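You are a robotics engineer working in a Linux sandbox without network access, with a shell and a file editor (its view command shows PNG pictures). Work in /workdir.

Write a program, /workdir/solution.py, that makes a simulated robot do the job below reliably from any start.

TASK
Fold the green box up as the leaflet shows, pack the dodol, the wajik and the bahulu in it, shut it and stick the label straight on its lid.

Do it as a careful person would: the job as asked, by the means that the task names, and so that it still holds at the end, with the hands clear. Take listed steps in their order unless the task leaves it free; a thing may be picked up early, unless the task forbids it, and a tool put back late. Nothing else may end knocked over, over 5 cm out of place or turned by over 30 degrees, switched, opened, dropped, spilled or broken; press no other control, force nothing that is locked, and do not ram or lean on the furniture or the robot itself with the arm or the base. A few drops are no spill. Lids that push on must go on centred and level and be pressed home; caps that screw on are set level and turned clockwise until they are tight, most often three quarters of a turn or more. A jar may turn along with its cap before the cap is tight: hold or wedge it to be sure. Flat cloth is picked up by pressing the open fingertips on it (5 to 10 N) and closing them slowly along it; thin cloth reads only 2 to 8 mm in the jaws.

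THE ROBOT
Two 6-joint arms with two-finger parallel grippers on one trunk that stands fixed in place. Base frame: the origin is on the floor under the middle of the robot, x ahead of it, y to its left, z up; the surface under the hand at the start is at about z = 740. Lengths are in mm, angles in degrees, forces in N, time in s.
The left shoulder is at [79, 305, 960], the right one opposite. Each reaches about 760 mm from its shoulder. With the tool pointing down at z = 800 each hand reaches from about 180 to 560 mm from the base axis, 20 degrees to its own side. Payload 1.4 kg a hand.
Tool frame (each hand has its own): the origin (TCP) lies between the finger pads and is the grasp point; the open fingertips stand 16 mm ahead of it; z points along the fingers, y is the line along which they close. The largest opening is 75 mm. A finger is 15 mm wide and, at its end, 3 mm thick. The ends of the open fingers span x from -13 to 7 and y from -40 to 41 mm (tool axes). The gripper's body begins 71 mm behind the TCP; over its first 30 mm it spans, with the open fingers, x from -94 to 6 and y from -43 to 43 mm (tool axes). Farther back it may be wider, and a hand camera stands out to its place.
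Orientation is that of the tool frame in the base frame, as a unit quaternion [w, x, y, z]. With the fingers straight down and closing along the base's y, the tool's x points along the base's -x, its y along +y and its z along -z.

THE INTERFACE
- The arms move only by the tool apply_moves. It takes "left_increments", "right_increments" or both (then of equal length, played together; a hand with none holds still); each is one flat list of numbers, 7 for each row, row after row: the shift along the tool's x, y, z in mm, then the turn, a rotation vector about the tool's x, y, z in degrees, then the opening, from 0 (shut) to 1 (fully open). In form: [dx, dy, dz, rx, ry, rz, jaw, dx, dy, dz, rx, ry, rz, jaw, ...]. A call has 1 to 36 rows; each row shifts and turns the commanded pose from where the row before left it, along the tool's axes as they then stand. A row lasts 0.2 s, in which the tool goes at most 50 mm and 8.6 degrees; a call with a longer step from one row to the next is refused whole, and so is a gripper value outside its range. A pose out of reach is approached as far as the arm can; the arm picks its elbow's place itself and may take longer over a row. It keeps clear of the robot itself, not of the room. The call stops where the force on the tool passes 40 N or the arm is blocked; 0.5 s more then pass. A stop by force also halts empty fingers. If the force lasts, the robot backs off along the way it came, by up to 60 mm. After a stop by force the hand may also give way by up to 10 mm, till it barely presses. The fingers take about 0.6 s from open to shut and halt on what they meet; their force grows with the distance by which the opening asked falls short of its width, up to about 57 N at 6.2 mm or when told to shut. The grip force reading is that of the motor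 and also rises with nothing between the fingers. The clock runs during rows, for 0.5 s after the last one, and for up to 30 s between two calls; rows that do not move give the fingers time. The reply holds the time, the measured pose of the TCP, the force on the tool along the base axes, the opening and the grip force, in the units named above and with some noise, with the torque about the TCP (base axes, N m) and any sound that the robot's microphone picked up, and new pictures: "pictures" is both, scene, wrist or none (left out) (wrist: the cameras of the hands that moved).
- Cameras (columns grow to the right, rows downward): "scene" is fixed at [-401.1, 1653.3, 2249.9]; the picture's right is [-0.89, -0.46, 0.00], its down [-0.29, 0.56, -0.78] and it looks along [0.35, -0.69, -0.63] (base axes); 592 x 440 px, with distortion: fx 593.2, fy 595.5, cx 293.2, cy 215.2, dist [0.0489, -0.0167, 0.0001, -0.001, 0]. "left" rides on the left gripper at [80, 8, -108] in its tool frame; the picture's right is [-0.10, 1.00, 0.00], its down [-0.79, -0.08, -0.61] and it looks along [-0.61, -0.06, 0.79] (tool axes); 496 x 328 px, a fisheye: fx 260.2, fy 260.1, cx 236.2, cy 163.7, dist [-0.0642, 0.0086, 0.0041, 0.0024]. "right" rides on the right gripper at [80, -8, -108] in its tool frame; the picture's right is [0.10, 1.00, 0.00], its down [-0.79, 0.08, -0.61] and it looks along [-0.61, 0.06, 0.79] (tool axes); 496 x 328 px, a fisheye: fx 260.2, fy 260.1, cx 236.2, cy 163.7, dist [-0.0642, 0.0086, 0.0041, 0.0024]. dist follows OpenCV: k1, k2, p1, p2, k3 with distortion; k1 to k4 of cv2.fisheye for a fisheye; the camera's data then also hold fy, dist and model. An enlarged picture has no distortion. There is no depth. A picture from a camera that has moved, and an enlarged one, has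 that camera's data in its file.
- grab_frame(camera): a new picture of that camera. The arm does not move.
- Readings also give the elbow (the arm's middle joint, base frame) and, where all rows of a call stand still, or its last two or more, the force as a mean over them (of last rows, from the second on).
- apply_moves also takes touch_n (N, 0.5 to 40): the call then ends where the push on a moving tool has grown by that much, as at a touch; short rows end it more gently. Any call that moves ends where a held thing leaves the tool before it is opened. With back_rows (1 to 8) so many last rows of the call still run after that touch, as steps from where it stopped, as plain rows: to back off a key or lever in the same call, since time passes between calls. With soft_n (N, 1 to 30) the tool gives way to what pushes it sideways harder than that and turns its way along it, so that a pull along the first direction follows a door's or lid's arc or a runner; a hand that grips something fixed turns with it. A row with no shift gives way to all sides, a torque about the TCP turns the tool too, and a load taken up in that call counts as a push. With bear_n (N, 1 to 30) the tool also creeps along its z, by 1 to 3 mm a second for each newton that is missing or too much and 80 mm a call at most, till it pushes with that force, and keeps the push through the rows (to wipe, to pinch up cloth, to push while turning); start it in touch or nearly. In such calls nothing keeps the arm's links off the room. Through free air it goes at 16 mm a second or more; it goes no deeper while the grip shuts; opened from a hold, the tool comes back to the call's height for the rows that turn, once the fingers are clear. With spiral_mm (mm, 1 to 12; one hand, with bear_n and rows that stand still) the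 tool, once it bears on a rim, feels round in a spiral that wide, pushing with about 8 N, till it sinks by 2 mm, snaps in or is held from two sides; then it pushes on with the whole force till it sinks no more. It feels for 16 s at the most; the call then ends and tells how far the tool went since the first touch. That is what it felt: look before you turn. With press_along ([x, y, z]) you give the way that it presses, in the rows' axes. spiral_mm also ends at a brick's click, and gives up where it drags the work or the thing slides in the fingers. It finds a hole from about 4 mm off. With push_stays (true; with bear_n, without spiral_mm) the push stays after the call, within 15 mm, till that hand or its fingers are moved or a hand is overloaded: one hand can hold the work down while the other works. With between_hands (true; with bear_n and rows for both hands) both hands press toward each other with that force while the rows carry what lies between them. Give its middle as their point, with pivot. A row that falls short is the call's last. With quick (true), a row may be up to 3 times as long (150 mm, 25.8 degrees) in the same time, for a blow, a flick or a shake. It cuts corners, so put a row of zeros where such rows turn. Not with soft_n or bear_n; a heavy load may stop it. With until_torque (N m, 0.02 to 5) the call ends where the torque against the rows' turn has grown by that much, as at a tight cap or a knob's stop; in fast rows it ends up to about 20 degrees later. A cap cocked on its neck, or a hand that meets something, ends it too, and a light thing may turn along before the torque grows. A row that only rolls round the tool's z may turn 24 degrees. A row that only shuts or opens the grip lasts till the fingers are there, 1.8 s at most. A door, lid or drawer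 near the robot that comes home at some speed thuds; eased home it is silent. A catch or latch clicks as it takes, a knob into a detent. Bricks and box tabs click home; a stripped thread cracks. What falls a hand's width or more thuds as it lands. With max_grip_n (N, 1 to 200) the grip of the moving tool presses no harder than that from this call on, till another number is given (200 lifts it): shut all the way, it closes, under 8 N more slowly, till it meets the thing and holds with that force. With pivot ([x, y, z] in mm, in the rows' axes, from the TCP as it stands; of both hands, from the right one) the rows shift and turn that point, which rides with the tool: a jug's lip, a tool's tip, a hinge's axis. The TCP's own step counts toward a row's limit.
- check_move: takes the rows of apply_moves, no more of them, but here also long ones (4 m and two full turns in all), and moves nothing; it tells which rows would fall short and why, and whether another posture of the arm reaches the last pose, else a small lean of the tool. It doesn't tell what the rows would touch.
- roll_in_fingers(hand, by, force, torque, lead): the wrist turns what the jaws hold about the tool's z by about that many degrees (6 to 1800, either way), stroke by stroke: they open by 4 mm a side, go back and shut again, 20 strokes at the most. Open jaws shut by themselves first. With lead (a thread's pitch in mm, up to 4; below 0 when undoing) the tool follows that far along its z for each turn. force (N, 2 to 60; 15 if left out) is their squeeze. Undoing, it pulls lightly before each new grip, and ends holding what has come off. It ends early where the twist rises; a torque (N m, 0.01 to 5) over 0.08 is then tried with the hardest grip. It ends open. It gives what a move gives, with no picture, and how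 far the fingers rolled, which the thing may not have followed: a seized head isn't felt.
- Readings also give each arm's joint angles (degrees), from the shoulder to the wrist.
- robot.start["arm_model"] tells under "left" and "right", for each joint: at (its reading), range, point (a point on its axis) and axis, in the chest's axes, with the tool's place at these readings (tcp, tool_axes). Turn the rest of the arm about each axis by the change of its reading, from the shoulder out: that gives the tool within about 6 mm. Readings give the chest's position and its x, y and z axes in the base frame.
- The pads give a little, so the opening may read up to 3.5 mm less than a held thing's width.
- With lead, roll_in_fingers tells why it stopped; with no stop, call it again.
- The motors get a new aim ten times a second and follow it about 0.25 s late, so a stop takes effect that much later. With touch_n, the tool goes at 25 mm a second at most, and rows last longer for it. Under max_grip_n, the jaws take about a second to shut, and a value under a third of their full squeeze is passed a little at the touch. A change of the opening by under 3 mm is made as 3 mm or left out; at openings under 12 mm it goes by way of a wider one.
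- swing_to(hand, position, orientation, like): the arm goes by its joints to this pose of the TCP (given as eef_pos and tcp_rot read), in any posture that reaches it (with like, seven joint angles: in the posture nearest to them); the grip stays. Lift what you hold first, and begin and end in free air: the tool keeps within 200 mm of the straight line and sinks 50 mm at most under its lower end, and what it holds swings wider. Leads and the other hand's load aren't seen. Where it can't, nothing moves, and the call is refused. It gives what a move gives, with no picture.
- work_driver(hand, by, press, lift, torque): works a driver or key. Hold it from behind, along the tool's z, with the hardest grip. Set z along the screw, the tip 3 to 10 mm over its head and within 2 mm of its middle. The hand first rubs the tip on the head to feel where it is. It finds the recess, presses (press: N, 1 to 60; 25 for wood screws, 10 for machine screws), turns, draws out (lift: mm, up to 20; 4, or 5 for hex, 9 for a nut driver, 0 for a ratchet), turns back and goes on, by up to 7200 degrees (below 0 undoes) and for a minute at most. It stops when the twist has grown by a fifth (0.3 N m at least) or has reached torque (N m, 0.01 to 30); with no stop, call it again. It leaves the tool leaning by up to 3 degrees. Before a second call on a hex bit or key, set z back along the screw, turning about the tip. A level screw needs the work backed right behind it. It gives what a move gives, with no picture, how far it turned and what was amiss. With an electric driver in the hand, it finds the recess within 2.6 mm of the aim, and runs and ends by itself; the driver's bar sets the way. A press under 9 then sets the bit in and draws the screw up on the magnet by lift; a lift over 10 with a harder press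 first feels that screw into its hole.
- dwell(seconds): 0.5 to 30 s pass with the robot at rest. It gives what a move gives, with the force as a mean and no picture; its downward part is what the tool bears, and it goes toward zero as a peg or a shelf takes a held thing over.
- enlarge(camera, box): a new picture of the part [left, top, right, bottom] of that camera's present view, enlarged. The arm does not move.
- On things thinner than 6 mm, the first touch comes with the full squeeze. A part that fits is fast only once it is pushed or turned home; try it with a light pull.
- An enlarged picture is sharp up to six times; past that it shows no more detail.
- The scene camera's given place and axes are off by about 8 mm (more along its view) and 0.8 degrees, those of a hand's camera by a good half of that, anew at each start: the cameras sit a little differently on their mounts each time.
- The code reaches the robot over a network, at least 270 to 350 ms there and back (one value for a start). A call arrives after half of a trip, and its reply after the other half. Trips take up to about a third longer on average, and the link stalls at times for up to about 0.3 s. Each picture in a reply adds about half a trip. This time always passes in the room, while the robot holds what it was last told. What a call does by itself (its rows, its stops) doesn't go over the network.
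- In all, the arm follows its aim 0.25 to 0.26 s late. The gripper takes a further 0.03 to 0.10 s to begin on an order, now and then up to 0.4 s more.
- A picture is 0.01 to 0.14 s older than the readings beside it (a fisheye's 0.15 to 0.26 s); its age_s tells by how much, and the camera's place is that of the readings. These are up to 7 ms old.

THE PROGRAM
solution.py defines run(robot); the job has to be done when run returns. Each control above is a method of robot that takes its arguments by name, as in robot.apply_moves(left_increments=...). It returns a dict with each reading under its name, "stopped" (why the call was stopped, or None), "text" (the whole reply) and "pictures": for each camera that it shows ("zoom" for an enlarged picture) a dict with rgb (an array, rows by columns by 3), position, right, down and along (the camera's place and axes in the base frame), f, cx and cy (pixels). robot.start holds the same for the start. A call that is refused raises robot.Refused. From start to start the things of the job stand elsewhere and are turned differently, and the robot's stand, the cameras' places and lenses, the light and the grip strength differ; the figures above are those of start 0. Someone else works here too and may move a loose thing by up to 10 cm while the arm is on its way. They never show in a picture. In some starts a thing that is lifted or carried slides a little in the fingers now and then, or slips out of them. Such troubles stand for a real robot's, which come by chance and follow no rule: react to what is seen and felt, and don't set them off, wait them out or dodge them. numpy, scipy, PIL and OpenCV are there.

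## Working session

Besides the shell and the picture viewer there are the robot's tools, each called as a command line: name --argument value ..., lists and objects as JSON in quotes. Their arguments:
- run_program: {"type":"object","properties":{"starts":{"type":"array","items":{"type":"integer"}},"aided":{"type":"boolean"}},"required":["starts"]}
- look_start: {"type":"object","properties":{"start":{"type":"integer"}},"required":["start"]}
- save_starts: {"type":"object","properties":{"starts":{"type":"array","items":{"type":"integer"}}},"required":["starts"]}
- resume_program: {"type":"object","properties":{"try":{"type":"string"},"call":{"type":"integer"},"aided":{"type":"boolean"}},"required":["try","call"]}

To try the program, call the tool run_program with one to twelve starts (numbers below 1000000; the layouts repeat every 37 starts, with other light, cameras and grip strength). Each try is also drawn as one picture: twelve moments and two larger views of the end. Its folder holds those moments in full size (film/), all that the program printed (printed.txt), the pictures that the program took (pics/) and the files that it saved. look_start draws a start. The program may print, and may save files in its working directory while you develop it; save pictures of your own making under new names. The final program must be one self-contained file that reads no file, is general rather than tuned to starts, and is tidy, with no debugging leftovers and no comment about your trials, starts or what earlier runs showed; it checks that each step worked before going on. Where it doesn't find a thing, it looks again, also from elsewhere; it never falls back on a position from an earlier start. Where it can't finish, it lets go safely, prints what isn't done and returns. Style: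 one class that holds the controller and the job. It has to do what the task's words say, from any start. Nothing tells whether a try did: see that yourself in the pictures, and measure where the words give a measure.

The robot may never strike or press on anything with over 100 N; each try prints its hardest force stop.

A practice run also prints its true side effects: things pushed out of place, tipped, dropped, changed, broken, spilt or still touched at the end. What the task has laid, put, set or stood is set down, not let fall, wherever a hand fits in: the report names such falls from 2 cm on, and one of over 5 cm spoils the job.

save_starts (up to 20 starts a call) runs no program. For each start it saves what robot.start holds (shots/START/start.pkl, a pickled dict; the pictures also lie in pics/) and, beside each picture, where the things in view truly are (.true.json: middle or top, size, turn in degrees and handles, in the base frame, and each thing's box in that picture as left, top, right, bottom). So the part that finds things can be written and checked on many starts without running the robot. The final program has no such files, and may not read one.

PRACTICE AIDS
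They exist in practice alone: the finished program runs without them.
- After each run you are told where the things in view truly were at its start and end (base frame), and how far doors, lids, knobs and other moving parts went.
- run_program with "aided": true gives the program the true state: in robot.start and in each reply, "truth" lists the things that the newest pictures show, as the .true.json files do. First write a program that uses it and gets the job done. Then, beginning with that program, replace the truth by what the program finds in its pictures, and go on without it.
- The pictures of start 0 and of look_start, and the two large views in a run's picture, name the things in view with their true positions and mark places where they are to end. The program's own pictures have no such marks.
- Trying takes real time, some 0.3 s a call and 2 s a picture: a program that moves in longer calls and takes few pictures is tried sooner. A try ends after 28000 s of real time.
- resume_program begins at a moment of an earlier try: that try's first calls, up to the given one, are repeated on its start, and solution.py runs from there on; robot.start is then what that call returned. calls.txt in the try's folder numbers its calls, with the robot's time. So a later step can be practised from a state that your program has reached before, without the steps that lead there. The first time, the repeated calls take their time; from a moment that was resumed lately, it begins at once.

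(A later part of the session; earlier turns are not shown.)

```bash
cd /workdir; cat > /tmp/e1.py <<'E'
from ed import edit
edit('10_arm.py', ('''            tips, _, axes = self.chain(a, q)
            pushes = self.torques(a, q, efforts[:, :3], efforts[:, 3:6]) + axes[..., 2] * efforts[:, 6:] / 1000
            lag = norm((self.chain(a, q + pushes * (SOFTNESS + GIVE))[0] - tips)[:, :3, 3])
            solved[h] = q, pushes * (longest / np.maximum(lag, longest))[:, None]
''', '''            pushes = self.torques(a, q, efforts[:, :3], efforts[:, 3:6]) + self.chain(a, q)[2][..., 2] * efforts[:, 6:] / 1000
            solved[h] = q, pushes * (longest / np.maximum(self.lag(a, q, pushes), longest))[:, None]
'''), ('''    @staticmethod
    def base(a, learnt):''', '''    def lag(self, a, q, push):
        """How far beyond their place the fingertips have to be told for the soft joints to make these torques."""
        return norm((self.chain(a, q + push * (SOFTNESS + GIVE))[0] - self.chain(a, q)[0])[..., :3, 3])

    @staticmethod
    def base(a, learnt):'''))
edit('30_plan.py', ('hold=HOLD, held_from=0,', 'hold=HOLD, held_from=0, lag=None,'),
 ('''            room = self.room(body, step.touch).min(1)
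''', '''            room = self.room(body, step.touch).min(1)
            if step.lag:
                room = np.minimum(room, step.lag - self.lag(self.arms[h], q[part], push).max(1))
'''), ('variety=8, touch=(), goals', 'variety=8, touch=(), lag=None, goals'))
edit('40_fold.py', ('def roll_step(self, side):', 'def roll_step(self, side, lag=None):'),
 ('step.after, step.palm = {outer: 90, **self.flap_at(name, 180)}, palm', 'step.after, step.palm, step.lag = {outer: 90, **self.flap_at(name, 180)}, palm, lag'),
 ('return [(0, self.roll_step, side)] * int(', 'return [(0, self.roll_step, side, LONGEST_LAG + 8), (10, self.roll_step, side)] * int('),
 ('force=0.3 * Y * max', 'force=0.35 * Y * max'))
E
PYTHONPATH=. python3 /tmp/e1.py; ./mk.sh x2; cd sim;  TABS=1 TAG=a timeout 500 python3 s3.py a "[(430,0,-100),(465,-57,-102)]"; grep -E "^\[|STOP|SOUND" out/run_start9_a/out.txt | tail -32 | cut -c1-200
```

```text
a (430, 0, -100) left 0 over o89 t16 i78 e89,89 w62 |down o90 t20 i123 e90,89 w41 |squeeze o90 t38 i141 e90,90 w8 | o90 t38 i131 e89,90 w16 | o89 t39 i132 e89,89 w15 | o89 t39 i132 e89,90 w16 | o89 t39 i132 e89,90 w15 | o90 t39 i132 e89,90 w16 | o90 t39 i132 e89,90 w16 | o90 t40 i136 e89,91 w11 | o90 t40 i130 e89,90 w16 | o90 t40 i131 e89,90 w15 | o90 t41 i135 e89,91 w11 | o90 t43 i134 e90,91 w10 | o90 t45 i132 e90,91 w10 | o90 t45 i132 e90,91 w10 | o90 t45 i132 e90,91 w10 | o90 t45 i132 e90,91 w10 | o90 t44 i127 e89,90 w15 | o90 t44 i127 e89,90 w15 | o90 t46 i130 e90,91 w11 | o90 t43 i129 e89,89 w15 | o89 t45 i127 e89,90 w15 | o90 t46 i131 e90,91 w11 | o90 t46 i131 e90,91 w10 | o90 t47 i130 e90,91 w11 | o90 t47 i130 e90,91 w11 | o90 t48 i129 e90,91 w11 | o90 t48 i129 e90,91 w11 | o90 t44 i127 e89,90 w15 | o90 t45 i127 e89,90 w15 | o90 t46 i126 e89,91 w15 | o90 t46 i127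 e89,91 w15 | o90 t45 i127 e89,90 w15 | o90 t45 i127 e89,90 w15 | o90 t46 i131 e90,91 w10 | o90 t47 i131 e90,91 w10 | o90 t50 i128 e90,90 w10 | o90 t50 i128 e90,90 w10 | o90 t51 i127 e90,90 w10 | o90 t50 i128 e90,90 w10 | o90 t46 i127 e89,90 w15 | o90 t45 i127 e89,91 w15 | o90 t48 i129 e90,91 w11 | o90 t46 i126 e89,91 w15 | o90 t46 i126 e89,91 w15 | o90 t48 i129 e90,91 w10 | o90 t50 i128 e90,90 w10 | o90 t52 i127 e90,90 w10 | o90 t50 i128 e90,90 w10 | o90 t51 i128 e90,90 w10 | o90 t50 i128 e90,90 w10 | o90 t44 i129 e90,90 w15 | o90 t45 i128 e90,90 w15 | o90 t49 i129 e90,90 w10 | o90 t51 i127 e90,90 w10 | o90 t54 i125 e90,90 w10 | o90 t53 i125 e90,90 w10 | o90 t54 i125 e90,90 w10 | o90 t54 i125 e90,90 w10 | o90 t47 i127 e90,90 w15 | o90 t47 i127 e90,90 w15 | o90 t47 i127 e90,90 w15 | o90 t47 i127 e90,90 w15 | o90 t47 i127 e90,90 w15 | o90 t47 i127 e90,90 w15 | o90 t49 i130 e90,90 w11 |leave o51 t32 i81 e78,75 w30 clicks 0 [ 9.  1. -4.] 129s
a (465, -57, -102) left 0 over o89 t17 i79 e89,89 w62 |down o90 t20 i123 e90,89 w41 |squeeze o90 t38 i140 e90,90 w8 | o90 t38 i130 e89,90 w16 | o89 t39 i132 e89,89 w15 | o90 t39 i131 e89,90 w16 | o90 t39 i131 e89,90 w16 | o90 t39 i131 e89,90 w16 | o90 t39 i131 e90,90 w16 | o90 t40 i136 e90,91 w11 | o90 t40 i130 e90,90 w16 | o90 t40 i131 e89,90 w15 | o90 t41 i135 e89,91 w10 | o90 t43 i133 e90,91 w10 | o90 t44 i133 e90,91 w11 | o90 t44 i133 e90,91 w10 | o90 t45 i132 e90,90 w10 | o90 t45 i132 e90,90 w10 | o90 t43 i129 e89,89 w15 | o90 t44 i127 e89,90 w15 | o90 t45 i131 e90,91 w11 | o90 t43 i129 e89,89 w15 | o90 t44 i128 e89,90 w15 | o90 t45 i132 e90,91 w11 | o90 t44 i127 e89,90 w15 | o90 t45 i127 e89,90 w15 | o90 t45 i127 e89,91 w15 | o90 t45 i127 e89,91 w15 | o90 t44 i128 e89,90 w15 | o90 t44 i127 e89,90 w15 | o90 t45 i132 e90,91 w11 | o90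 t46 i131 e90,90 w11 | o90 t47 i130 e90,91 w10 | o90 t47 i131 e90,91 w10 | o90 t50 i128 e90,90 w10 | o90 t50 i128 e90,90 w10 | o90 t44 i128 e90,90 w15 | o90 t46 i126 e89,91 w15 | o90 t48 i129 e90,91 w11 | o90 t49 i128 e90,91 w11 | o90 t51 i126 e90,91 w11 | o90 t50 i127 e90,90 w11 | o90 t51 i126 e90,90 w11 | o90 t50 i128 e90,91 w11 | o90 t44 i129 e90,90 w15 | o90 t45 i127 e90,91 w15 | o90 t49 i129 e90,91 w10 | o90 t51 i127 e90,90 w10 | o90 t53 i126 e90,90 w10 | o90 t52 i127 e90,90 w10 | o90 t54 i125 e90,90 w11 | o90 t54 i125 e90,90 w10 | o90 t45 i127 e90,90 w15 | o90 t46 i127 e90,90 w15 | o90 t49 i129 e90,90 w10 | o90 t50 i128 e90,90 w10 | o90 t57 i122 e90,90 w11 | o90 t59 i120 e90,90 w10 | o90 t58 i121 e90,90 w10 | o90 t57 i122 e90,90 w10 | o90 t50 i126 e90,90 w15 | o90 t54 i120 e90,90 w15 | o90 t58 i116 e90,90 w14 | o90 t57 i120 e90,90 w15 | o90 t60 i116 e90,90 w14 | o90 t58 i119 e90,90 w15 | o90 t55 i124 e90,90 w11 |leave o50 t35 i79 e77,75 w30 clicks 0 [ 6.  1. -4.] 122s
[99] f-6 t=260.9 | l tip[-89.7  43.7  21.9] err[ 4.3 15.7  5.7] F[-0.4  3.7  4.1] w15.0 g4 | r tip[47.4 11.9  6.6] err[-0.4  0.8  6.5] F[ 3.5 -2.9 23.1] w45.1 g1 B466,-67,741,-103,0 bw=75.9 fw=82.2 lb
[100] f-27 t=262.3 | l tip[-89.8  44.3  22. ] err[ 4.2 16.3  5.7] F[ 2.4 -0.1 24.4] w15.0 g5 | r tip[47.4 12.   6.7] err[-0.4  0.9  6.6] F[ 2.8 -3.2 23.2] w45.0 g0 B466,-68,742,-103,0 bw=75.9 fw=82.2 
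[102] f-16 t=269.1 | l tip[-92.   43.9  21.8] err[ 2.  16.   5.5] F[ 1.7  2.4 13.8] w10.6 g5 | r tip[47.1 11.9  6.6] err[-0.7  0.8  6.5] F[ 3.1 -2.7 22.5] w45.0 g0 B466,-67,741,-103,0 bw=76.1 fw=82.3 
[103] f-27 t=270.6 | l tip[-92.   43.9  21.6] err[ 2.1 16.   5.3] F[ 2.   0.3 24.3] w10.6 g4 | r tip[47.  11.9  6.6] err[-0.8  0.8  6.5] F[ 3.2 -3.2 22.5] w45.0 g0 B466,-67,741,-103,0 bw=76.2 fw=82.3 
[105] f-37 t=277.7 | l tip[-91.7  47.1  21.9] err[ 2.3 19.1  5.7] F[-0.2 -2.1 33.7] w10.6 g4 | r tip[46.9 12.3  6.7] err[-0.9  1.2  6.5] F[ 2.1 -2.7 22.8] w45.0 g0 B467,-67,741,-104,0 bw=76.4 fw=82.4 
[106] f-27 t=279.2 | l tip[-91.9  47.4  22.1] err[ 2.1 19.4  5.9] F[ 0.1  0.3 23.7] w10.6 g5 | r tip[46.9 12.3  6.7] err[-0.9  1.2  6.5] F[ 2.8 -3.1 22.7] w45.0 g0 B467,-67,741,-104,0 bw=76.5 fw=82.4 
[108] f-37 t=285.3 | l tip[-91.7  50.1  22.7] err[ 2.3 22.1  6.4] F[-0.2 -1.  32.1] w10.6 g5 | r tip[46.7 12.7  6.7] err[-1.1  1.6  6.5] F[ 2.8 -2.5 23.1] w45.0 g0 B468,-67,741,-105,0 bw=77.0 fw=82.6 
[109] f-27 t=286.8 | l tip[-91.5  51.   23.1] err[ 2.5 23.   6.8] F[-1.6  1.5 22. ] w10.6 g5 | r tip[46.6 12.8  6.7] err[-1.2  1.7  6.5] F[ 2.7 -2.2 23.3] w45.0 g0 B468,-67,741,-105,0 bw=77.2 fw=82.7 
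[111] f-6 t=291.7 | l tip[-90.9  50.6  24. ] err[ 3.1 22.6  7.8] F[-0.1  4.7  0.5] w15.0 g4 | r tip[46.5 13.   6.7] err[-1.3  1.8  6.5] F[ 2.4 -2.2 22.1] w45.1 g0 B469,-66,741,-105,0 bw=77.4 fw=82.6 l
[112] f-27 t=293.2 | l tip[-91.1  49.3  23.6] err[ 2.9 21.3  7.3] F[ 1.6  0.5 22.5] w15.0 g5 | r tip[46.5 12.7  6.7] err[-1.3  1.5  6.5] F[ 3.5 -2.7 22.2] w45.1 g1 B469,-66,741,-105,0 bw=77.4 fw=82.7 
[114] f-13 t=299.9 | l tip[-92.6  43.8  21.5] err[ 1.5 15.8  5.2] F[ 0.5  3.1 10.9] w10.4 g6 | r tip[46.9 11.4  6.6] err[-0.9  0.2  6.5] F[ 3.2 -3.4 23. ] w45.1 g1 B465,-66,741,-104,0 bw=77.7 fw=83.1 
[115] f-27 t=301.4 | l tip[-92.6  43.3  21.2] err[ 1.4 15.3  5. ] F[ 1.  0. 25.] w10.4 g5 | r tip[46.9 11.3  6.6] err[-0.9  0.1  6.5] F[ 3.5 -3.3 23.2] w45.1 g1 B465,-66,741,-104,0 bw=77.8 fw=83.1 lbe
[117] f-37 t=308.5 | l tip[-93.   44.   20.8] err[ 1.  16.1  4.5] F[ 0.2 -2.6 35.2] w10.4 g5 | r tip[46.7 11.2  6.6] err[-1.1  0.1  6.5] F[ 3.4 -3.4 23. ] w45.1 g1 B465,-66,741,-104,0 bw=78.3 fw=83.1 
[118] f-27 t=310.0 | l tip[-92.7  45.1  21.1] err[ 1.3 17.1  4.9] F[-1.3  0.7 24.2] w10.5 g6 | r tip[46.7 11.3  6.6] err[-1.1  0.2  6.5] F[ 2.8 -3.9 23.5] w45.1 g1 B466,-66,741,-104,0 bw=78.4 fw=83.1 
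[120] f-37 t=316.1 | l tip[-92.8  49.9  22.5] err[ 1.2 21.9  6.2] F[-0.1 -1.3 32.8] w10.8 g9 | r tip[46.5 11.9  6.7] err[-1.3  0.8  6.5] F[ 2.7 -3.2 22.7] w45.0 g0 B468,-66,741,-105,0 bw=79.1 fw=83.2 
[121] f-27 t=317.6 | l tip[-92.1  50.   22.6] err[ 1.9 22.   6.3] F[-1.   1.  22.5] w10.4 g6 | r tip[46.5 12.   6.7] err[-1.3  0.9  6.5] F[ 2.5 -3.2 23.1] w45.0 g0 B468,-66,741,-105,0 bw=79.3 fw=83.2 
[123] f-6 t=322.5 | l tip[-90.9  49.4  23.4] err[ 3.1 21.5  7.2] F[-0.2  4.9  1.8] w15.0 g4 | r tip[46.3 12.1  6.7] err[-1.5  1.   6.5] F[ 3.  -3.4 23. ] w45.0 g0 B468,-66,741,-105,0 bw=79.8 fw=83.1 l
[124] f-27 t=324.0 | l tip[-90.8  48.6  23.2] err[ 3.2 20.6  6.9] F[ 0.3  0.7 22.6] w14.9 g4 | r tip[46.4 12.   6.7] err[-1.4  0.9  6.5] F[ 3.5 -3.4 23.3] w45.0 g0 B468,-66,741,-105,0 bw=79.8 fw=83.2 
[126] f-9 t=330.7 | l tip[-92.5  46.2  22. ] err[ 1.5 18.3  5.8] F[-0.1  4.9  5.9] w10.2 g7 | r tip[46.4 11.6  6.7] err[-1.4  0.5  6.5] F[ 2.8 -3.7 22.5] w45.0 g0 B467,-66,741,-105,0 bw=80.1 fw=83.2 l
[127] f-27 t=332.2 | l tip[-92.7  45.4  21.7] err[ 1.3 17.4  5.4] F[ 0.5  0.2 24.1] w10.1 g6 | r tip[46.4 11.5  6.7] err[-1.4  0.4  6.5] F[ 2.7 -3.2 23.2] w45.1 g0 B466,-66,741,-104,0 bw=80.2 fw=83.3 
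[129] f-37 t=339.3 | l tip[-93.1  46.6  21.3] err[ 0.9 18.6  5. ] F[-1.3 -1.3 33.8] w10.8 g12 | r tip[46.4 11.6  6.7] err[-1.4  0.5  6.5] F[ 2.4 -3.4 22.6] w45.0 g0 B467,-66,741,-105,0 bw=80.9 fw=83.4
[130] f-27 t=340.8 | l tip[-92.5  45.4  20.9] err[ 1.5 17.5  4.6] F[-0.2  0.3 23.7] w10.0 g5 | r tip[46.5 11.5  6.7] err[-1.4  0.4  6.5] F[ 3.5 -3.6 22.5] w45.0 g0 B466,-66,741,-104,0 bw=81.1 fw=83.4 
[132] f-37 t=346.9 | l tip[-92.8  45.2  21. ] err[ 1.2 17.2  4.8] F[ 0.6 -2.6 34.1] w10.0 g5 | r tip[46.3 11.5  6.7] err[-1.5  0.3  6.5] F[ 2.9 -4.1 23.5] w45.0 g0 B466,-66,741,-105,0 bw=81.3 fw=83.4 
[133] f-27 t=348.4 | l tip[-92.6  45.3  21.1] err[ 1.4 17.4  4.9] F[ 0.2 -0.1 24.1] w10.1 g5 | r tip[46.3 11.6  6.7] err[-1.5  0.4  6.5] F[ 3.1 -4.1 23.5] w45.0 g0 B466,-66,741,-105,0 bw=81.4 fw=83.4 
[135] f-6 t=353.3 | l tip[-93.1  45.3  21.9] err[ 0.9 17.3  5.6] F[-0.5  3.2  2.9] w14.8 g3 | r tip[46.3 11.6  6.7] err[-1.5  0.4  6.5] F[ 3.  -4.2 23.4] w45.0 g0 B466,-66,741,-105,0 bw=81.7 fw=83.4 l
[136] f-27 t=354.8 | l tip[-91.5  44.7  21.3] err[ 2.5 16.8  5.1] F[ 0.6  0.1 23.8] w14.6 g1 | r tip[46.3 11.6  6.7] err[-1.5  0.4  6.5] F[ 3.3 -4.  22.8] w45.0 g0 B466,-66,741,-105,0 bw=81.9 fw=83.5 
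[138] f-37 t=365.9 | l tip[-91.7  46.3  21.5] err[ 2.3 18.3  5.3] F[ 1.3 -3.3 34.1] w14.5 g0 | r tip[46.3 11.8  6.7] err[-1.5  0.6  6.5] F[ 3.1 -3.3 22.6] w45.0 g0 B467,-66,741,-105,0 bw=82.0 fw=83.5 
[139] f-27 t=367.4 | l tip[-93.6  46.8  21.8] err[ 0.4 18.8  5.5] F[ 0.9 -0.5 22.9] w14.7 g2 | r tip[46.3 11.8  6.7] err[-1.5  0.6  6.5] F[ 3.3 -3.1 22.7] w45.0 g0 B467,-66,741,-105,0 bw=82.1 fw=83.5 
[141] f-37 t=374.5 | l tip[-92.5  46.1  21.3] err[ 1.5 18.1  5.1] F[ 1.1 -3.  33.5] w14.5 g0 | r tip[46.3 11.7  6.7] err[-1.5  0.5  6.5] F[ 3.  -3.9 22.9] w45.0 g0 B467,-66,741,-105,0 bw=82.3 fw=83.6 
[142] f-27 t=376.0 | l tip[-92.8  46.4  21.7] err[ 1.2 18.5  5.4] F[ 1.  -0.3 22.8] w14.7 g2 | r tip[46.3 11.7  6.7] err[-1.5  0.5  6.5] F[ 3.  -3.8 23.1] w45.0 g0 B467,-66,741,-105,0 bw=82.4 fw=83.6 
[144] f-16 t=385.8 | l tip[-93.3  45.1  21.3] err[ 0.7 17.2  5. ] F[-0.1  3.2 13.3] w10.7 g5 | r tip[46.2 11.7  6.7] err[-1.6  0.5  6.5] F[ 2.8 -3.4 22.8] w45.1 g0 B467,-66,741,-105,0 bw=82.9 fw=83.6 
[145] leave t=389.0 | l tip[-94.8  28.6  97.2] err[-0.8  0.5  0.9] F[-0.  -1.3 -3.4] w30.0 g0 | r tip[46.2 11.7  6.7] err[-1.6  0.5  6.5] F[ 2.6 -3.6 22.3] w45.0 g0 B467,-65,741,-105,0 bw=76.4 fw=78.9
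```

```bash
cd /workdir; cat src/50_pack.py
```

```text
    # ---------------------------------------------------------------- packing

    @staticmethod
    def sweet_grips():
        """The poses of a hand on a sweet, and their costs."""
        lean, offset = choices(GRIP_LEANS, GRIP_OFFSETS)
        return placed(spin(Z, 90) @ spin(Y, 180 + lean), np.c_[0 * lean, offset, 3 + 0 * lean],
                      np.c_[6.3 * np.sign(lean), 0 * lean, 0 * lean]), abs(lean) / 4 + abs(offset) / 3

    def sweet_step(self, title, name, places, costs, jaws, grips=None):
        """A hand comes down to a sweet at one of some places (box frame), changes its opening and goes up again."""
        poses, grip_costs = self.sweet_grips()
        k, grip = choices(range(len(places)), range(len(poses)) if grips is None else grips)
        goals = places[k] @ poses[grip]
        lifts = ((0, -36, 92), (0, -4, 72), (0, -2, 24)) if title == "put" else ((0, 0, 55), (0, 0, 24))
        ways = [to(shift(lift) @ goals, step=20) for lift in lifts]
        step = self.step(f"{title} the {name}", self.put, costs[k] + grip_costs[grip], (name, *self.packed),
                         above=[dict(ways[0], jaw=jaws[0])], near=ways[1:], down=[to(goals, step=8)],
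                         jaw=[to(jaw=jaws[1], rows=2)], up=[dict(way) for way in ways[::-1]])
        step.grips, step.name, step.places, step.down = grip, name, places[k], goals
        return step

    def takes(self, name, grips=None, askew=False):
        """The jobs that take a sweet off the table, the best first. Askew, the fingers turn it as they close."""
        yaw, roll = choices((0, 16, -16, 32, -32), (0, 9, -9)) if askew else np.zeros((2, 1))
        turns = pose(spin(Z, yaw) @ spin(Y, roll), np.outer(abs(roll) / 2.6, Z))
        places = inv(self.box) @ self.things[name][1] @ np.vstack([turns, pose(spin(Z, 180)) @ turns])
        step = self.sweet_step("take", name, places, np.tile(abs(yaw) / 2 + abs(roll), 2), (OPEN if askew else 68, SWEET[0]), grips)
        return sorted((job for h in HANDS for job in self.variants(step, h, self.box, 0, 60)), key=lambda job: job.cost)

    def take(self, job):
        """Takes a sweet with a light grip, after a last look at it from above."""
        h, name = job.hand, job.step.name
        planned = self.things[name][1]
        self.approach(job)
        view = self.shoot(h)
        seen = view.found.get(name)
        if seen is None and self.sweet_at(view, name, carry(planned, np.outer((-34, -27, 27, 34), Y) + SWEET * Z)).sum() > 1:
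            seen = planned
        if seen is None or norm(seen[:3, 3] - planned[:3, 3]) > 20:
            raise Snag(f"the {name} is not where it was")
        turn = wrap(2 * (heading(seen) - heading(planned))) / 2
        job.place = planar(*seen[:2, 3], heading(planned) + turn) @ inv(planned) @ self.box
        for phase in ("near", "down"):
            self.play(job, phase)
            self.settle(h)
        self.arms[h].load = 40
        self.play(job, "jaw", max_grip_n=SWEET_GRIP)
        self.await_jaws(h)
        self.note(name, None)
        self.check_grip(h, name)
        self.play(job, "up")
        self.check_grip(h, name)

    def nudge_step(self, name, side, end):
        """Shut fingers push a sweet's long side, in the middle or at one end, to where it is easier to take."""
        place, shoulder = self.things[name][1], self.arms["left"].points[0]
        shares = np.array([0, 0.25, 0.5, 0.75, 1])
        moves = swing(-17 * end * Y, Z, 60 * side * end * shares) if end else shift(np.outer(shares, -70 * side * X))
        start, after = (carry(inv(place @ move), shoulder)[:2] for move in moves[[0, -1]])
        turns, tilts = uprights((20, 36, 50, 58))
        turns = spin(Z, np.degrees(np.arctan2(start[1], start[0]))) @ turns
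        balls, radii = carry(pose(turns, 8 * Z), self.fingers[:, :3]), self.fingers[:, 3]
        out = SWEET[0] / 2 + np.where(balls[..., 2] - radii < SWEET[2], radii - side * balls[..., 0], 0).max(1).clip(max=13)
        goals = inv(self.box) @ place @ pose(turns, carry(moves, np.c_[side * out, 29 * end + 0 * out, 8 + 0 * out]))
        clear = shift((inv(self.box) @ place)[:3, 0] * side * 7) @ goals[0]
        costs = tilts / 12 + out / 8 + max(norm(after) - 560, 260 - norm(after), 0) / 2 + abs(unit(after)[0]) * (8 if norm(after) < 625 else -12)
        step = self.step("push the " + name, self.nudge, costs, (name,), above=[to(shift(0, 0, 40) @ clear, jaw=0)], near=[to(clear, step=12)],
                         push=[to(goal, step=9) for goal in goals], leave=[to(shift(0, 0, 50) @ goals[-1])])
        step.name, step.aim = name, place @ moves[-1]
        return step if norm(after) < max(norm(start), 610) else None

    def free_sweet(self, name):
        """Pushes a sweet that can't be taken as it lies, or moves the box away from it."""
        steps = [self.nudge_step(name, side, end) for side in (1, -1) for end in (1, 0, -1)]
        jobs = [self.arrange(step, self.box) for step in steps if step]
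        if any(jobs):
            return self.nudge(min(filter(None, jobs), key=lambda job: job.step.costs[job.hand][job.index]))
        self.obstacles[name] = block(self.things[name][1], np.array([170, 170, 200]))
        self.advance([(0, self.spread_step(0))], move=True)

    def nudge(self, job):
        self.approach(job)
        self.play(job, "near", max_grip_n=200)
        self.settle(job.hand)
        self.play(job, "push")
        self.note(job.step.name, job.step.aim)
        self.play(job, "leave")

    def check_grip(self, h, name):
        if not SWEET[0] - 8 < self.width(h) < SWEET[0] + 5:
            self.arms[h].load = 0
            raise Snag(f"the {name} is not in the fingers")

    def sweet_at(self, view, name, points):
        """Whether a view shows a sweet's wrapper at each of some points."""
        return sample(np.float32(self.wrappers(view)[name]), project(view.camera, carry(inv(self.eye(view)), points)), 0) > 0.5

    def slipped(self, job, view):
        """How far the sweet has slid along itself in the fingers, from where its nearer end is seen."""
        h, step = job.hand, job.step
        sweet = self.where(h) @ inv(step.down[job.index]) @ step.places[job.index]
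        way = np.sign(carry(inv(sweet), self.eye(view)[:3, 3])[1])
        offs = np.arange(-18.0, 19)
        height = SWEET[2] * (abs(carry(inv(sweet), self.eye(view)[:3, 3])[1]) < SWEET[1] / 2)
        seen = self.sweet_at(view, step.name, carry(sweet, np.outer(way * (SWEET[1] / 2 + offs), Y) + height * Z))
        return sweet[:3, 1] * way * (offs[seen].max() + 0.5 if seen.any() else 0)

    def put(self, job):
        """Sets down the sweet that a hand carries."""
        h, a = job.hand, self.arms[job.hand]
        self.begin(job)
        self.check_grip(h, job.step.name)
        job.place = shift(-self.slipped(job, self.shoot(h)) * (1, 1, 0)) @ job.place
        self.play(job, "near")
        self.settle(h)
        self.check_grip(h, job.step.name)
        self.play(job, "down")
        self.move({h: to(force=-1.5 * Z, rows=2)})
        self.note(job.step.name, job.place @ job.step.places[job.index] @ shift(0, 0, -job.step.places[job.index, 2, 3]))
        a.load = 0
        self.play(job, "jaw")
        self.play(job, "up")

    def put_step(self, name, places, costs, takes=None):
        """The step that sets a sweet down at one of some places: with any grip, or with those by which it can be taken."""
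        grips = takes and sorted({job.step.grips[job.index] for job in takes})
        step = self.sweet_step("put", name, np.vstack([places, places @ pose(spin(Z, 180))]), np.tile(costs, 2), (SWEET[0], SWEET[0] + 9), grips)
        for h in HANDS if takes else ():
            step.gaps[h][~np.isin(step.grips, [job.step.grips[job.index] for job in takes if job.hand == h])] = -1
        return step

    def free_spots(self, grips):
        """Poses (box frame) on the free table at which the left hand can take a sweet with one of some grips, and their costs."""
        x, y, yaw = choices(np.arange(self.table_edge + 80, 540, 40), range(100, 520, 40), range(0, 360, 24))
        places = planar(x, y, yaw)
        blocks = [*self.obstacles.values(), *self.box_slabs().values(), block(self.box, np.array([200, 110, 3]))]
        room = np.min([box_distance(carry(inv(frame), places[:, :3, 3] + 30 * Z), low - 200 * Z, high) for frame, low, high in blocks], 0)
        q, spare = self.motor_angles("left", places[:, None] @ self.sweet_grips()[0][grips])
        k = np.flatnonzero((room > 55) & (spare.max(1) > 8))
        k = k[self.room(self.body("left", q[k, spare[k].argmax(1)], OPEN)) > 8]
        costs = self.random.uniform(0, 8, len(k)) - np.minimum(room[k], 130) / 4 - np.minimum(spare[k].max(1), 20) / 2
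        best = np.argsort(costs)[:24]
        return inv(self.box) @ places[k[best]], costs[best]

    def shift_sweet(self, take, put, grips):
        """Takes a sweet and sets it down. If that fails with it still held, sets it down on the table."""
        try:
            self.take(take)
            put.step.run(put)
        except Snag as snag:
            if self.arms[take.hand].load:
                with suppress(Snag):
                    self.check_grip(take.hand, take.step.name)
            self.recover(snag)
            self.inspect(take.hand, {})
            for step in (put.step, self.put_step(take.step.name, *self.free_spots(grips), [take])) * 2:
                step.gaps[take.hand][step.grips != take.step.grips[take.index]], step.gaps[OTHER[take.hand]][:] = -1, -1
                job = self.arms[take.hand].load and self.arrange(step, self.box)
                with suppress(Snag):
                    job and self.put(job)

    def spread_step(self, x):
        """Shut fingers go down between the sweets and open, to make room for one more."""
        y, flip, lean = choices((4, -4, -12), (1, -1), (0, 14, -14, 24, -24, 32, -32))
        goals = placed(spin(Z, 90 * flip) @ spin(Y, 180 + lean), np.c_[x + 0 * y, y, 8 + 0 * y],
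                       np.c_[6.3 * np.sign(lean) - 4, 0 * y, 0 * y])
        return self.step("make room", self.play_all, abs(lean) / 4 + abs(y - 4), tuple(SWEETS), above=[to(shift(0, -24, 80) @ goals, jaw=OPEN)],
                         near=[to(jaw=0, rows=3), to(shift(0, -4, 60) @ goals), to(shift(0, 0, 22) @ goals, step=25)], down=[to(goals, step=8)],
                         spread=[to(jaw=jaw, rows=2) for jaw in (20, 32, 44, 56)] 
                         + [to(jaw=40, rows=2), to(shift(0, -4, 60) @ goals), to(shift(0, -24, 80) @ goals)])

    def play_all(self, job):
        self.begin(job)
        for phase in list(job.step.phases)[1:]:
            self.play(job, phase, max_grip_n=200)
            if phase == "near":
                self.settle(job.hand)

    def pack(self, name):
        """One try at bringing a sweet into the box, or a step toward it. Tells whether it was there already."""
        if name in self.packed:
            return True
        if self.packed:
            self.view_inside()
        xs = np.arange(-34.0, 35)
        ends = [carry(spot, np.outer((-42, 0, 42), Y))[:, 0] for other, spot in self.packed.items() if other != name]
        room = np.min([abs(xs[:, None] - end).min(1) - SWEET[0] / 2 for end in ends] or [99 - xs], 0)
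        x, room = xs[room.argmax()], room.max()
        if 6 < room < 30 and self.failures.get("make room", 0) < 3:
            self.advance([(0, self.spread_step(x))])
            return
        self.seek(name)
        if name in self.packed:
            return
        slot = planar(x, 2, 0, 2 * HALF_CARD + SWEET[2] * (room < 26))[None]
        step = self.put_step(name, slot, np.zeros(1))
        grips = np.unique(step.grips[step.gaps["left"] >= min(step.gaps["left"].max(), 1)])
        takes = self.takes(name, grips)
        step = takes and self.put_step(name, slot, np.zeros(1), takes)
        put = step and self.arrange(step, self.box)
        if takes and not put:
            return self.advance([(0, step)], move=True)
        if not put:
            takes = self.takes(name) or self.takes(name, askew=True)
            put = takes and self.arrange(self.put_step(name, *self.free_spots(grips), takes[:12]), self.box)
        if not put:
            return self.free_sweet(name)
        take = next(job for job in takes if job.hand == put.hand and job.step.grips[job.index] == put.step.grips[put.index])
        self.shift_sweet(take, put, grips)
        self.seek(name)

    # ---------------------------------------------------------------- shutting

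    def squeeze_step(self, name, handle, yaw, peak):
        """One finger sweeps a flap of the upright lid round and squeezes it toward the lid, which the other finger backs.

        The other hand steadies the lid by another of its flaps.
        """
        panel, rest, lid = self.panels[name], self.angles[name], self.folded()["lid"]
        spots, leans = ((0, 24, -24, 48, -48), (0, 14, -14, 28, -28)) if name == "tuck" else ((178 * panel.axis[1],), (40, 30, 48, 55, 20))
        spot, flip, lean = choices(spots, (1, -1), leans)
        x, costs = panel.axis * flip[:, None], abs(lean - leans[0]) / 5
        lean = lean * np.where(x[:, 1] > 0.5, -1, 1)
        turns = spin(panel.axis, -yaw) @ aimed(-panel.way * cos(lean[:, None]) + x * sin(lean[:, None]), x)
        after = self.set_by(rest, peak, FLAP_TIME)

        def at(a, share=1.0, clear=0, back=0, radius=44, **more):
            frame, wide = self.folded({name: a})[name], max(a, 90)
            jaw = radius * max(sin(wide) / cos(yaw), sin(wide + yaw)) + 3 + (peak - wide) / 10
            tip = np.c_[-6.3 * np.sign(lean), np.sign(turns[:, 2, 1]) * (jaw / 2 + 2.7 * max(cos(a), 0)), 0 * flip]
            point = carry(frame, (panel.hinge + radius * panel.way + panel.axis * spot[:, None]) * (1, 1, 0) - clear * Z)
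            force = frame[:3, 2] * (1, a < 100, 1) * share * self.moment(name, a if share == 1 else peak) / radius
            return to(placed(lid[:3, :3] @ turns, point, tip) @ shift(0, 0, -back), jaw=jaw, at=tip, force=force, angles={name: a}, **more)

        angles = [a for a in (15, 30, 45, 60, 75, 90, 105, 120, 134) if rest + 6 < a < peak - 6]
        step = self.step(
            f"bend {name} at {yaw} by {handle}", self.push, costs, (name, "lid"), True,
            above=[at(rest, 0, 15, 65)], over=[at(rest, 0, 15)] + [at(a, rows=1 + (a > 100)) for a in (rest, *angles, peak)],
            leave=[at(136, 0.7, radius=34, rows=3), at(112, 0.3, radius=36, rows=3), at(after, 0, radius=38, rows=2),
                   at(after - 6, 0, 8, radius=38), at(after - 6, 0, 8, 60)])
        step.holds, step.after, step.disturbs = dict(over=FLAP_TIME), {name: after}, ["lid", handle]
        spots, depth = ((10, -10, 35, -35, 58, -58), 38) if handle == "tuck" else ((160 * self.panels[handle].axis[1],), 20)
        ways, _, costs = self.pinch_ways(handle, spots, (0, 14, -14, 28, -28, 42, -42, 55, -55), self.angles[handle], depth, True)
        step.holders, step.hold = self.step("hold", None, costs, (handle,), above=ways[:1], on=[dict(ways[1], angles={name: 125})]), 1.0
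        return step

    def shut_step(self, tilt):
        """The front finger pushes the tuck down, both squeeze it to the lid, swing the lid over and steer the tuck in."""
        spot, flip, lean = choices((0, 24, -24, 48, -48), (1, -1), (0, 14, -14, 28, -28))
        x, costs = X * flip[:, None], abs(lean) / 4 + abs(spot) / 8 + abs(tilt) / 3
        upright = aimed(-Z * cos(lean[:, None]) + x * sin(lean[:, None]), x)
        start, rest = self.angles["lid"], self.angles["tuck"]

        def at(lid, tuck, point, finger, jaw, force, **more):
            tip = np.c_[-6.3 * np.sign(lean), finger * np.sign(upright[:, 1, 1]) * jaw / 2, 0 * lean]
            return to(placed(turn(lid) @ upright, point + X * spot[:, None], tip), jaw=jaw, at=tip, force=force,
                      angles={"lid": lid, "tuck": tuck}, **more)

        def turn(lid):
            return spin(X, tilt + np.interp(lid, (46, 67, 70), (0, 13, 0)))

        def on_tuck(tuck, up=0):
            lid = max(start, np.interp(tuck - rest, (0, 18), (0, 14)))
            frames = self.folded({"lid": lid, "tuck": tuck})
            point = carry(frames["tuck"], (self.panels["tuck"].hinge + 44 * Y) * Y)
            way = unit(carry(frames["lid"], self.panels["lid"].hinge) - point)
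            return at(lid, tuck, point + up * Z, -1, OPEN, way * self.moment("tuck", tuck) / 44)

        def on_lid(lid, tuck=None, clear=0, up=0, press=0.6, **more):
            frames, across = self.folded({"lid": lid, "tuck": tuck or 90}), turn(lid) @ Y
            corner, normal = carry(frames["lid"], self.panels["tuck"].hinge * Y + HALF_CARD * Y), frames["tuck"][:3, 2]
            rear = corner - np.interp(lid, (14, 44, 70, 90), (36, 42, 42, 22)) * frames["lid"][:3, 1]
            jaw = min((rear - corner) @ normal / (across @ normal), OPEN) if tuck else OPEN
            return at(lid, tuck or 90, rear + across * clear + Z * up, 1, jaw, frames["lid"][:3, 2] * press, **more)

        first = max(start, 14)
        step = self.step(
            "shut the lid", self.shut, costs, ("lid", "tuck"), above=[on_tuck(rest, 55)], near=[on_tuck(rest, 12)],
            over=[on_tuck(tuck) for tuck in np.linspace(rest, max(rest, 130 - first), 4)],
            tuck=[on_lid(min(first, 46), tuck - max(first - 30, 0), 2, rows=3) for tuck in (126, 140, 152)],
            down=[on_lid(lid, max(178 - lid, 150), 2, rows=2) for lid in (25, 36, 46, 53, 60, 67) if lid > min(first, 46)],
            home=[on_lid(70, 110, rows=2), on_lid(72, rows=3), on_lid(82, rows=2), on_lid(90, press=3, rows=2), on_lid(90, press=14, rows=3), to(rows=2)],
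            leave=[on_lid(90, press=0, rows=2), on_lid(90, None, 0, 60, 0)])
        step.after, step.disturbs, step.mishaps = {"lid": 90}, ["tuck"], [{"lid": angle} for angle in (15, 30, 46, 60, 76)]
        return step

    def shut(self, job):
        self.begin(job)
        for phase in ("near", "over", "tuck", "down", "home", "leave"):
            self.play(job, phase, max_grip_n=200)
            if phase in ("near", "tuck"):
                self.settle(job.hand)

    def press_step(self, title, points, force):
        """Shut fingertips press straight down on some points, one after the other."""
        turns, tilts = uprights()
        ways = []
        for point in points:
            ways += [to(pose(turns, point + 9 * Z), force=0 * Z, rows=2), to(pose(turns, point), force=-2 * Z),
                     to(force=-force * Z, rows=2), to(rows=2), to(pose(turns, point + 9 * Z), force=0 * Z, rows=2)]
        return self.step(title, self.play_all, tilts / 3, tuple(self.panels), above=[to(pose(turns, points[0] + 70 * Z), jaw=OPEN)],
                         near=[to(jaw=0, rows=3), to(pose(turns, points[0] + 15 * Z))], press=ways,
                         leave=[to(pose(turns, points[-1] + 70 * Z))])

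    def shut_lid(self):
        """One try at shutting the lid, at a place where it can then be labelled. Tells whether it was shut already."""
        a = self.angles
        if a["lid"] > 86:
            return True
        steps = []
        if a["lid"] < 20:
            steps = [(abs(yaw) / 10, self.squeeze_step(side + " wing", "tuck", yaw, 151))
                     for side in HANDS if a[side + " wing"] < 81 for yaw in (0, 18, -18)]
            steps = steps or [(abs(yaw) / 10, self.squeeze_step("tuck", side + " wing", yaw, 153))
                              for side in HANDS if a["tuck"] < 70 for yaw in (0, 15, -15)]
        if a["lid"] > 64 and not self.failures.get("press the lid home"):
            steps = [(0, self.press_step("press the lid home", [LID - 40 * Y + x * X for x in (0, 55, -55)], 15))]
            steps[0][1].after = {"lid": 90}
        if not steps:
            steps, lay = [(0, self.shut_step(tilt)) for tilt in (0, -5)], self.lay_step(self.peels())
            for _, step in steps:
                step.needs = [lay]
            self.failures.pop("press the lid home", 0)
        self.advance(steps)

    # ---------------------------------------------------------------- labelling

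    @staticmethod
    def label_grips(places):
        """Poses of a hand that holds the end of a label at some places; their slopes, and which finger is below."""
        k, slope, flip = choices(range(len(places)), (45, 35, 55, 65), (1, -1))
        turns = aimed(Y * cos(slope[:, None]) - Z * sin(slope[:, None]), X * flip[:, None])
        return places[k], pose(turns, -LABEL_GRIP * Y), slope, flip

    def peel_step(self):
        """A hand pinches the end of the label that stands out from the feeder, and draws the label off."""
        places, grips, slopes, flips = self.label_grips((inv(self.box) @ self.things["label"][1])[None])
        step = self.step("peel the label", self.peel, abs(slopes - 40) / 2, ("label", "feeder"),
                         above=[to(places @ grips @ shift(0, 0, -60), jaw=44)], near=[to(places @ grips @ shift(0, 0, -25))],
                         on=[to(places @ grips)], pinch=[to(jaw=22, rows=2), to(places @ grips @ shift(0, 0, -1), jaw=0, rows=4)],
                         off=[to(places @ shift(0, -back, up) @ grips, step=6) for back, up in ((6, 8), (18, 30), (30, 85))])
        step.flips = flips
        return step

    def peels(self):
        step = self.peel_step()
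        return sorted((job for h in HANDS for job in self.variants(step, h, self.box, 0, 8)), key=lambda job: job.cost)

    def peel(self, job):
        h = job.hand
        self.approach(job)
        for phase in ("near", "on"):
            self.play(job, phase)
            self.settle(h)
        self.play(job, "pinch", max_grip_n=200)
        self.play(job, "off")

    def lay_step(self, peels, middle=LID):
        """The label's free end is set on the lid and the rest lowered after it; the other hand holds it while the fingers leave."""
        places, grips, slopes, flips = self.label_grips(planar(*middle[:2], np.array([0, 180]), middle[2]))
        free = LABEL[1] / 2 + LABEL_GRIP

        def at(angle, up=0, back=0, jaw=0, **more):
            lifts = np.c_[0 * slopes, LABEL_DRAG + free * (1 - cos(angle)) - back + jaw / 2 * sin(slopes),
                          free * sin(angle) + up + (3 + jaw / 2) * cos(slopes)]
            return to(places @ shift(lifts) @ grips, jaw=jaw, **more)

        step = self.step("lay the label", self.lay, abs(slopes - 45) / 2, tuple(self.panels), True,
                         above=[at(slopes, 40, angles={"lid": 90, "tuck": 90})], near=[at(slopes, 12)],
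                         down=[at(slopes * share, step=6) for share in (1, 0.75, 0.5, 0.25, 0)] + [to(force=-2 * Z, rows=2)],
                         leave=[at(0 * slopes, 1, 0, 20, force=0 * Z, rows=3), at(0 * slopes, 3, 34, 20, step=5), at(0 * slopes, 60, 50, 20)])
        step.spots, step.hold = [middle + (x, y, 0) for x in (0, 16, -16) for y in (-32, -22, 22, 32)], 7.0
        step.held_from = -4
        for h in HANDS:
            step.gaps[h][~np.isin(flips, [job.step.flips[job.index] for job in peels if job.hand == h])] = -1
        step.flips = flips
        return step

    def lay(self, job):
        self.begin(job)
        self.play(job, "near")
        self.settle(job.hand)
        self.play(job, "down")
        with suppress(Snag):
            self.hold(job)
        self.play(job, "leave")
        self.end(job)

    def label_on_lid(self, middle=LID):
        """The label's pose in the box frame, if it is seen lying on the lid."""
        view = self.view_of("right", self.box @ shift(middle), np.r_[LABEL * 1.5, 0], (190, 260))
        if view and self.look("right", view):
            place = self.spot_label(view, carry(self.box, middle), 45, True)
            return None if place is None else inv(self.box) @ place
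        return None

    def stick_label(self, middle=LID):
        """One try at taking the label to the lid and rubbing it on. Tells whether it is there."""
        self.seek_label()
        peels = self.peels()
        lay = self.arrange(self.lay_step(peels, middle), self.box)
        if not lay:
            raise Snag("the label can't be brought to the lid")
        self.peel(next(job for job in peels if job.hand == lay.hand and job.step.flips[job.index] == lay.step.flips[lay.index]))
        self.lay(lay)
        place = self.label_on_lid(middle)
        if place is not None:
            spots = carry(place, [(x, y, 0) for x, y in ((0, 0), (-19, 29), (19, 29), (19, 0), (19, -29), (-19, -29), (-19, 0))])
            self.advance([(0, self.press_step("press the label on", spots, 7))])
        return place is not None
```

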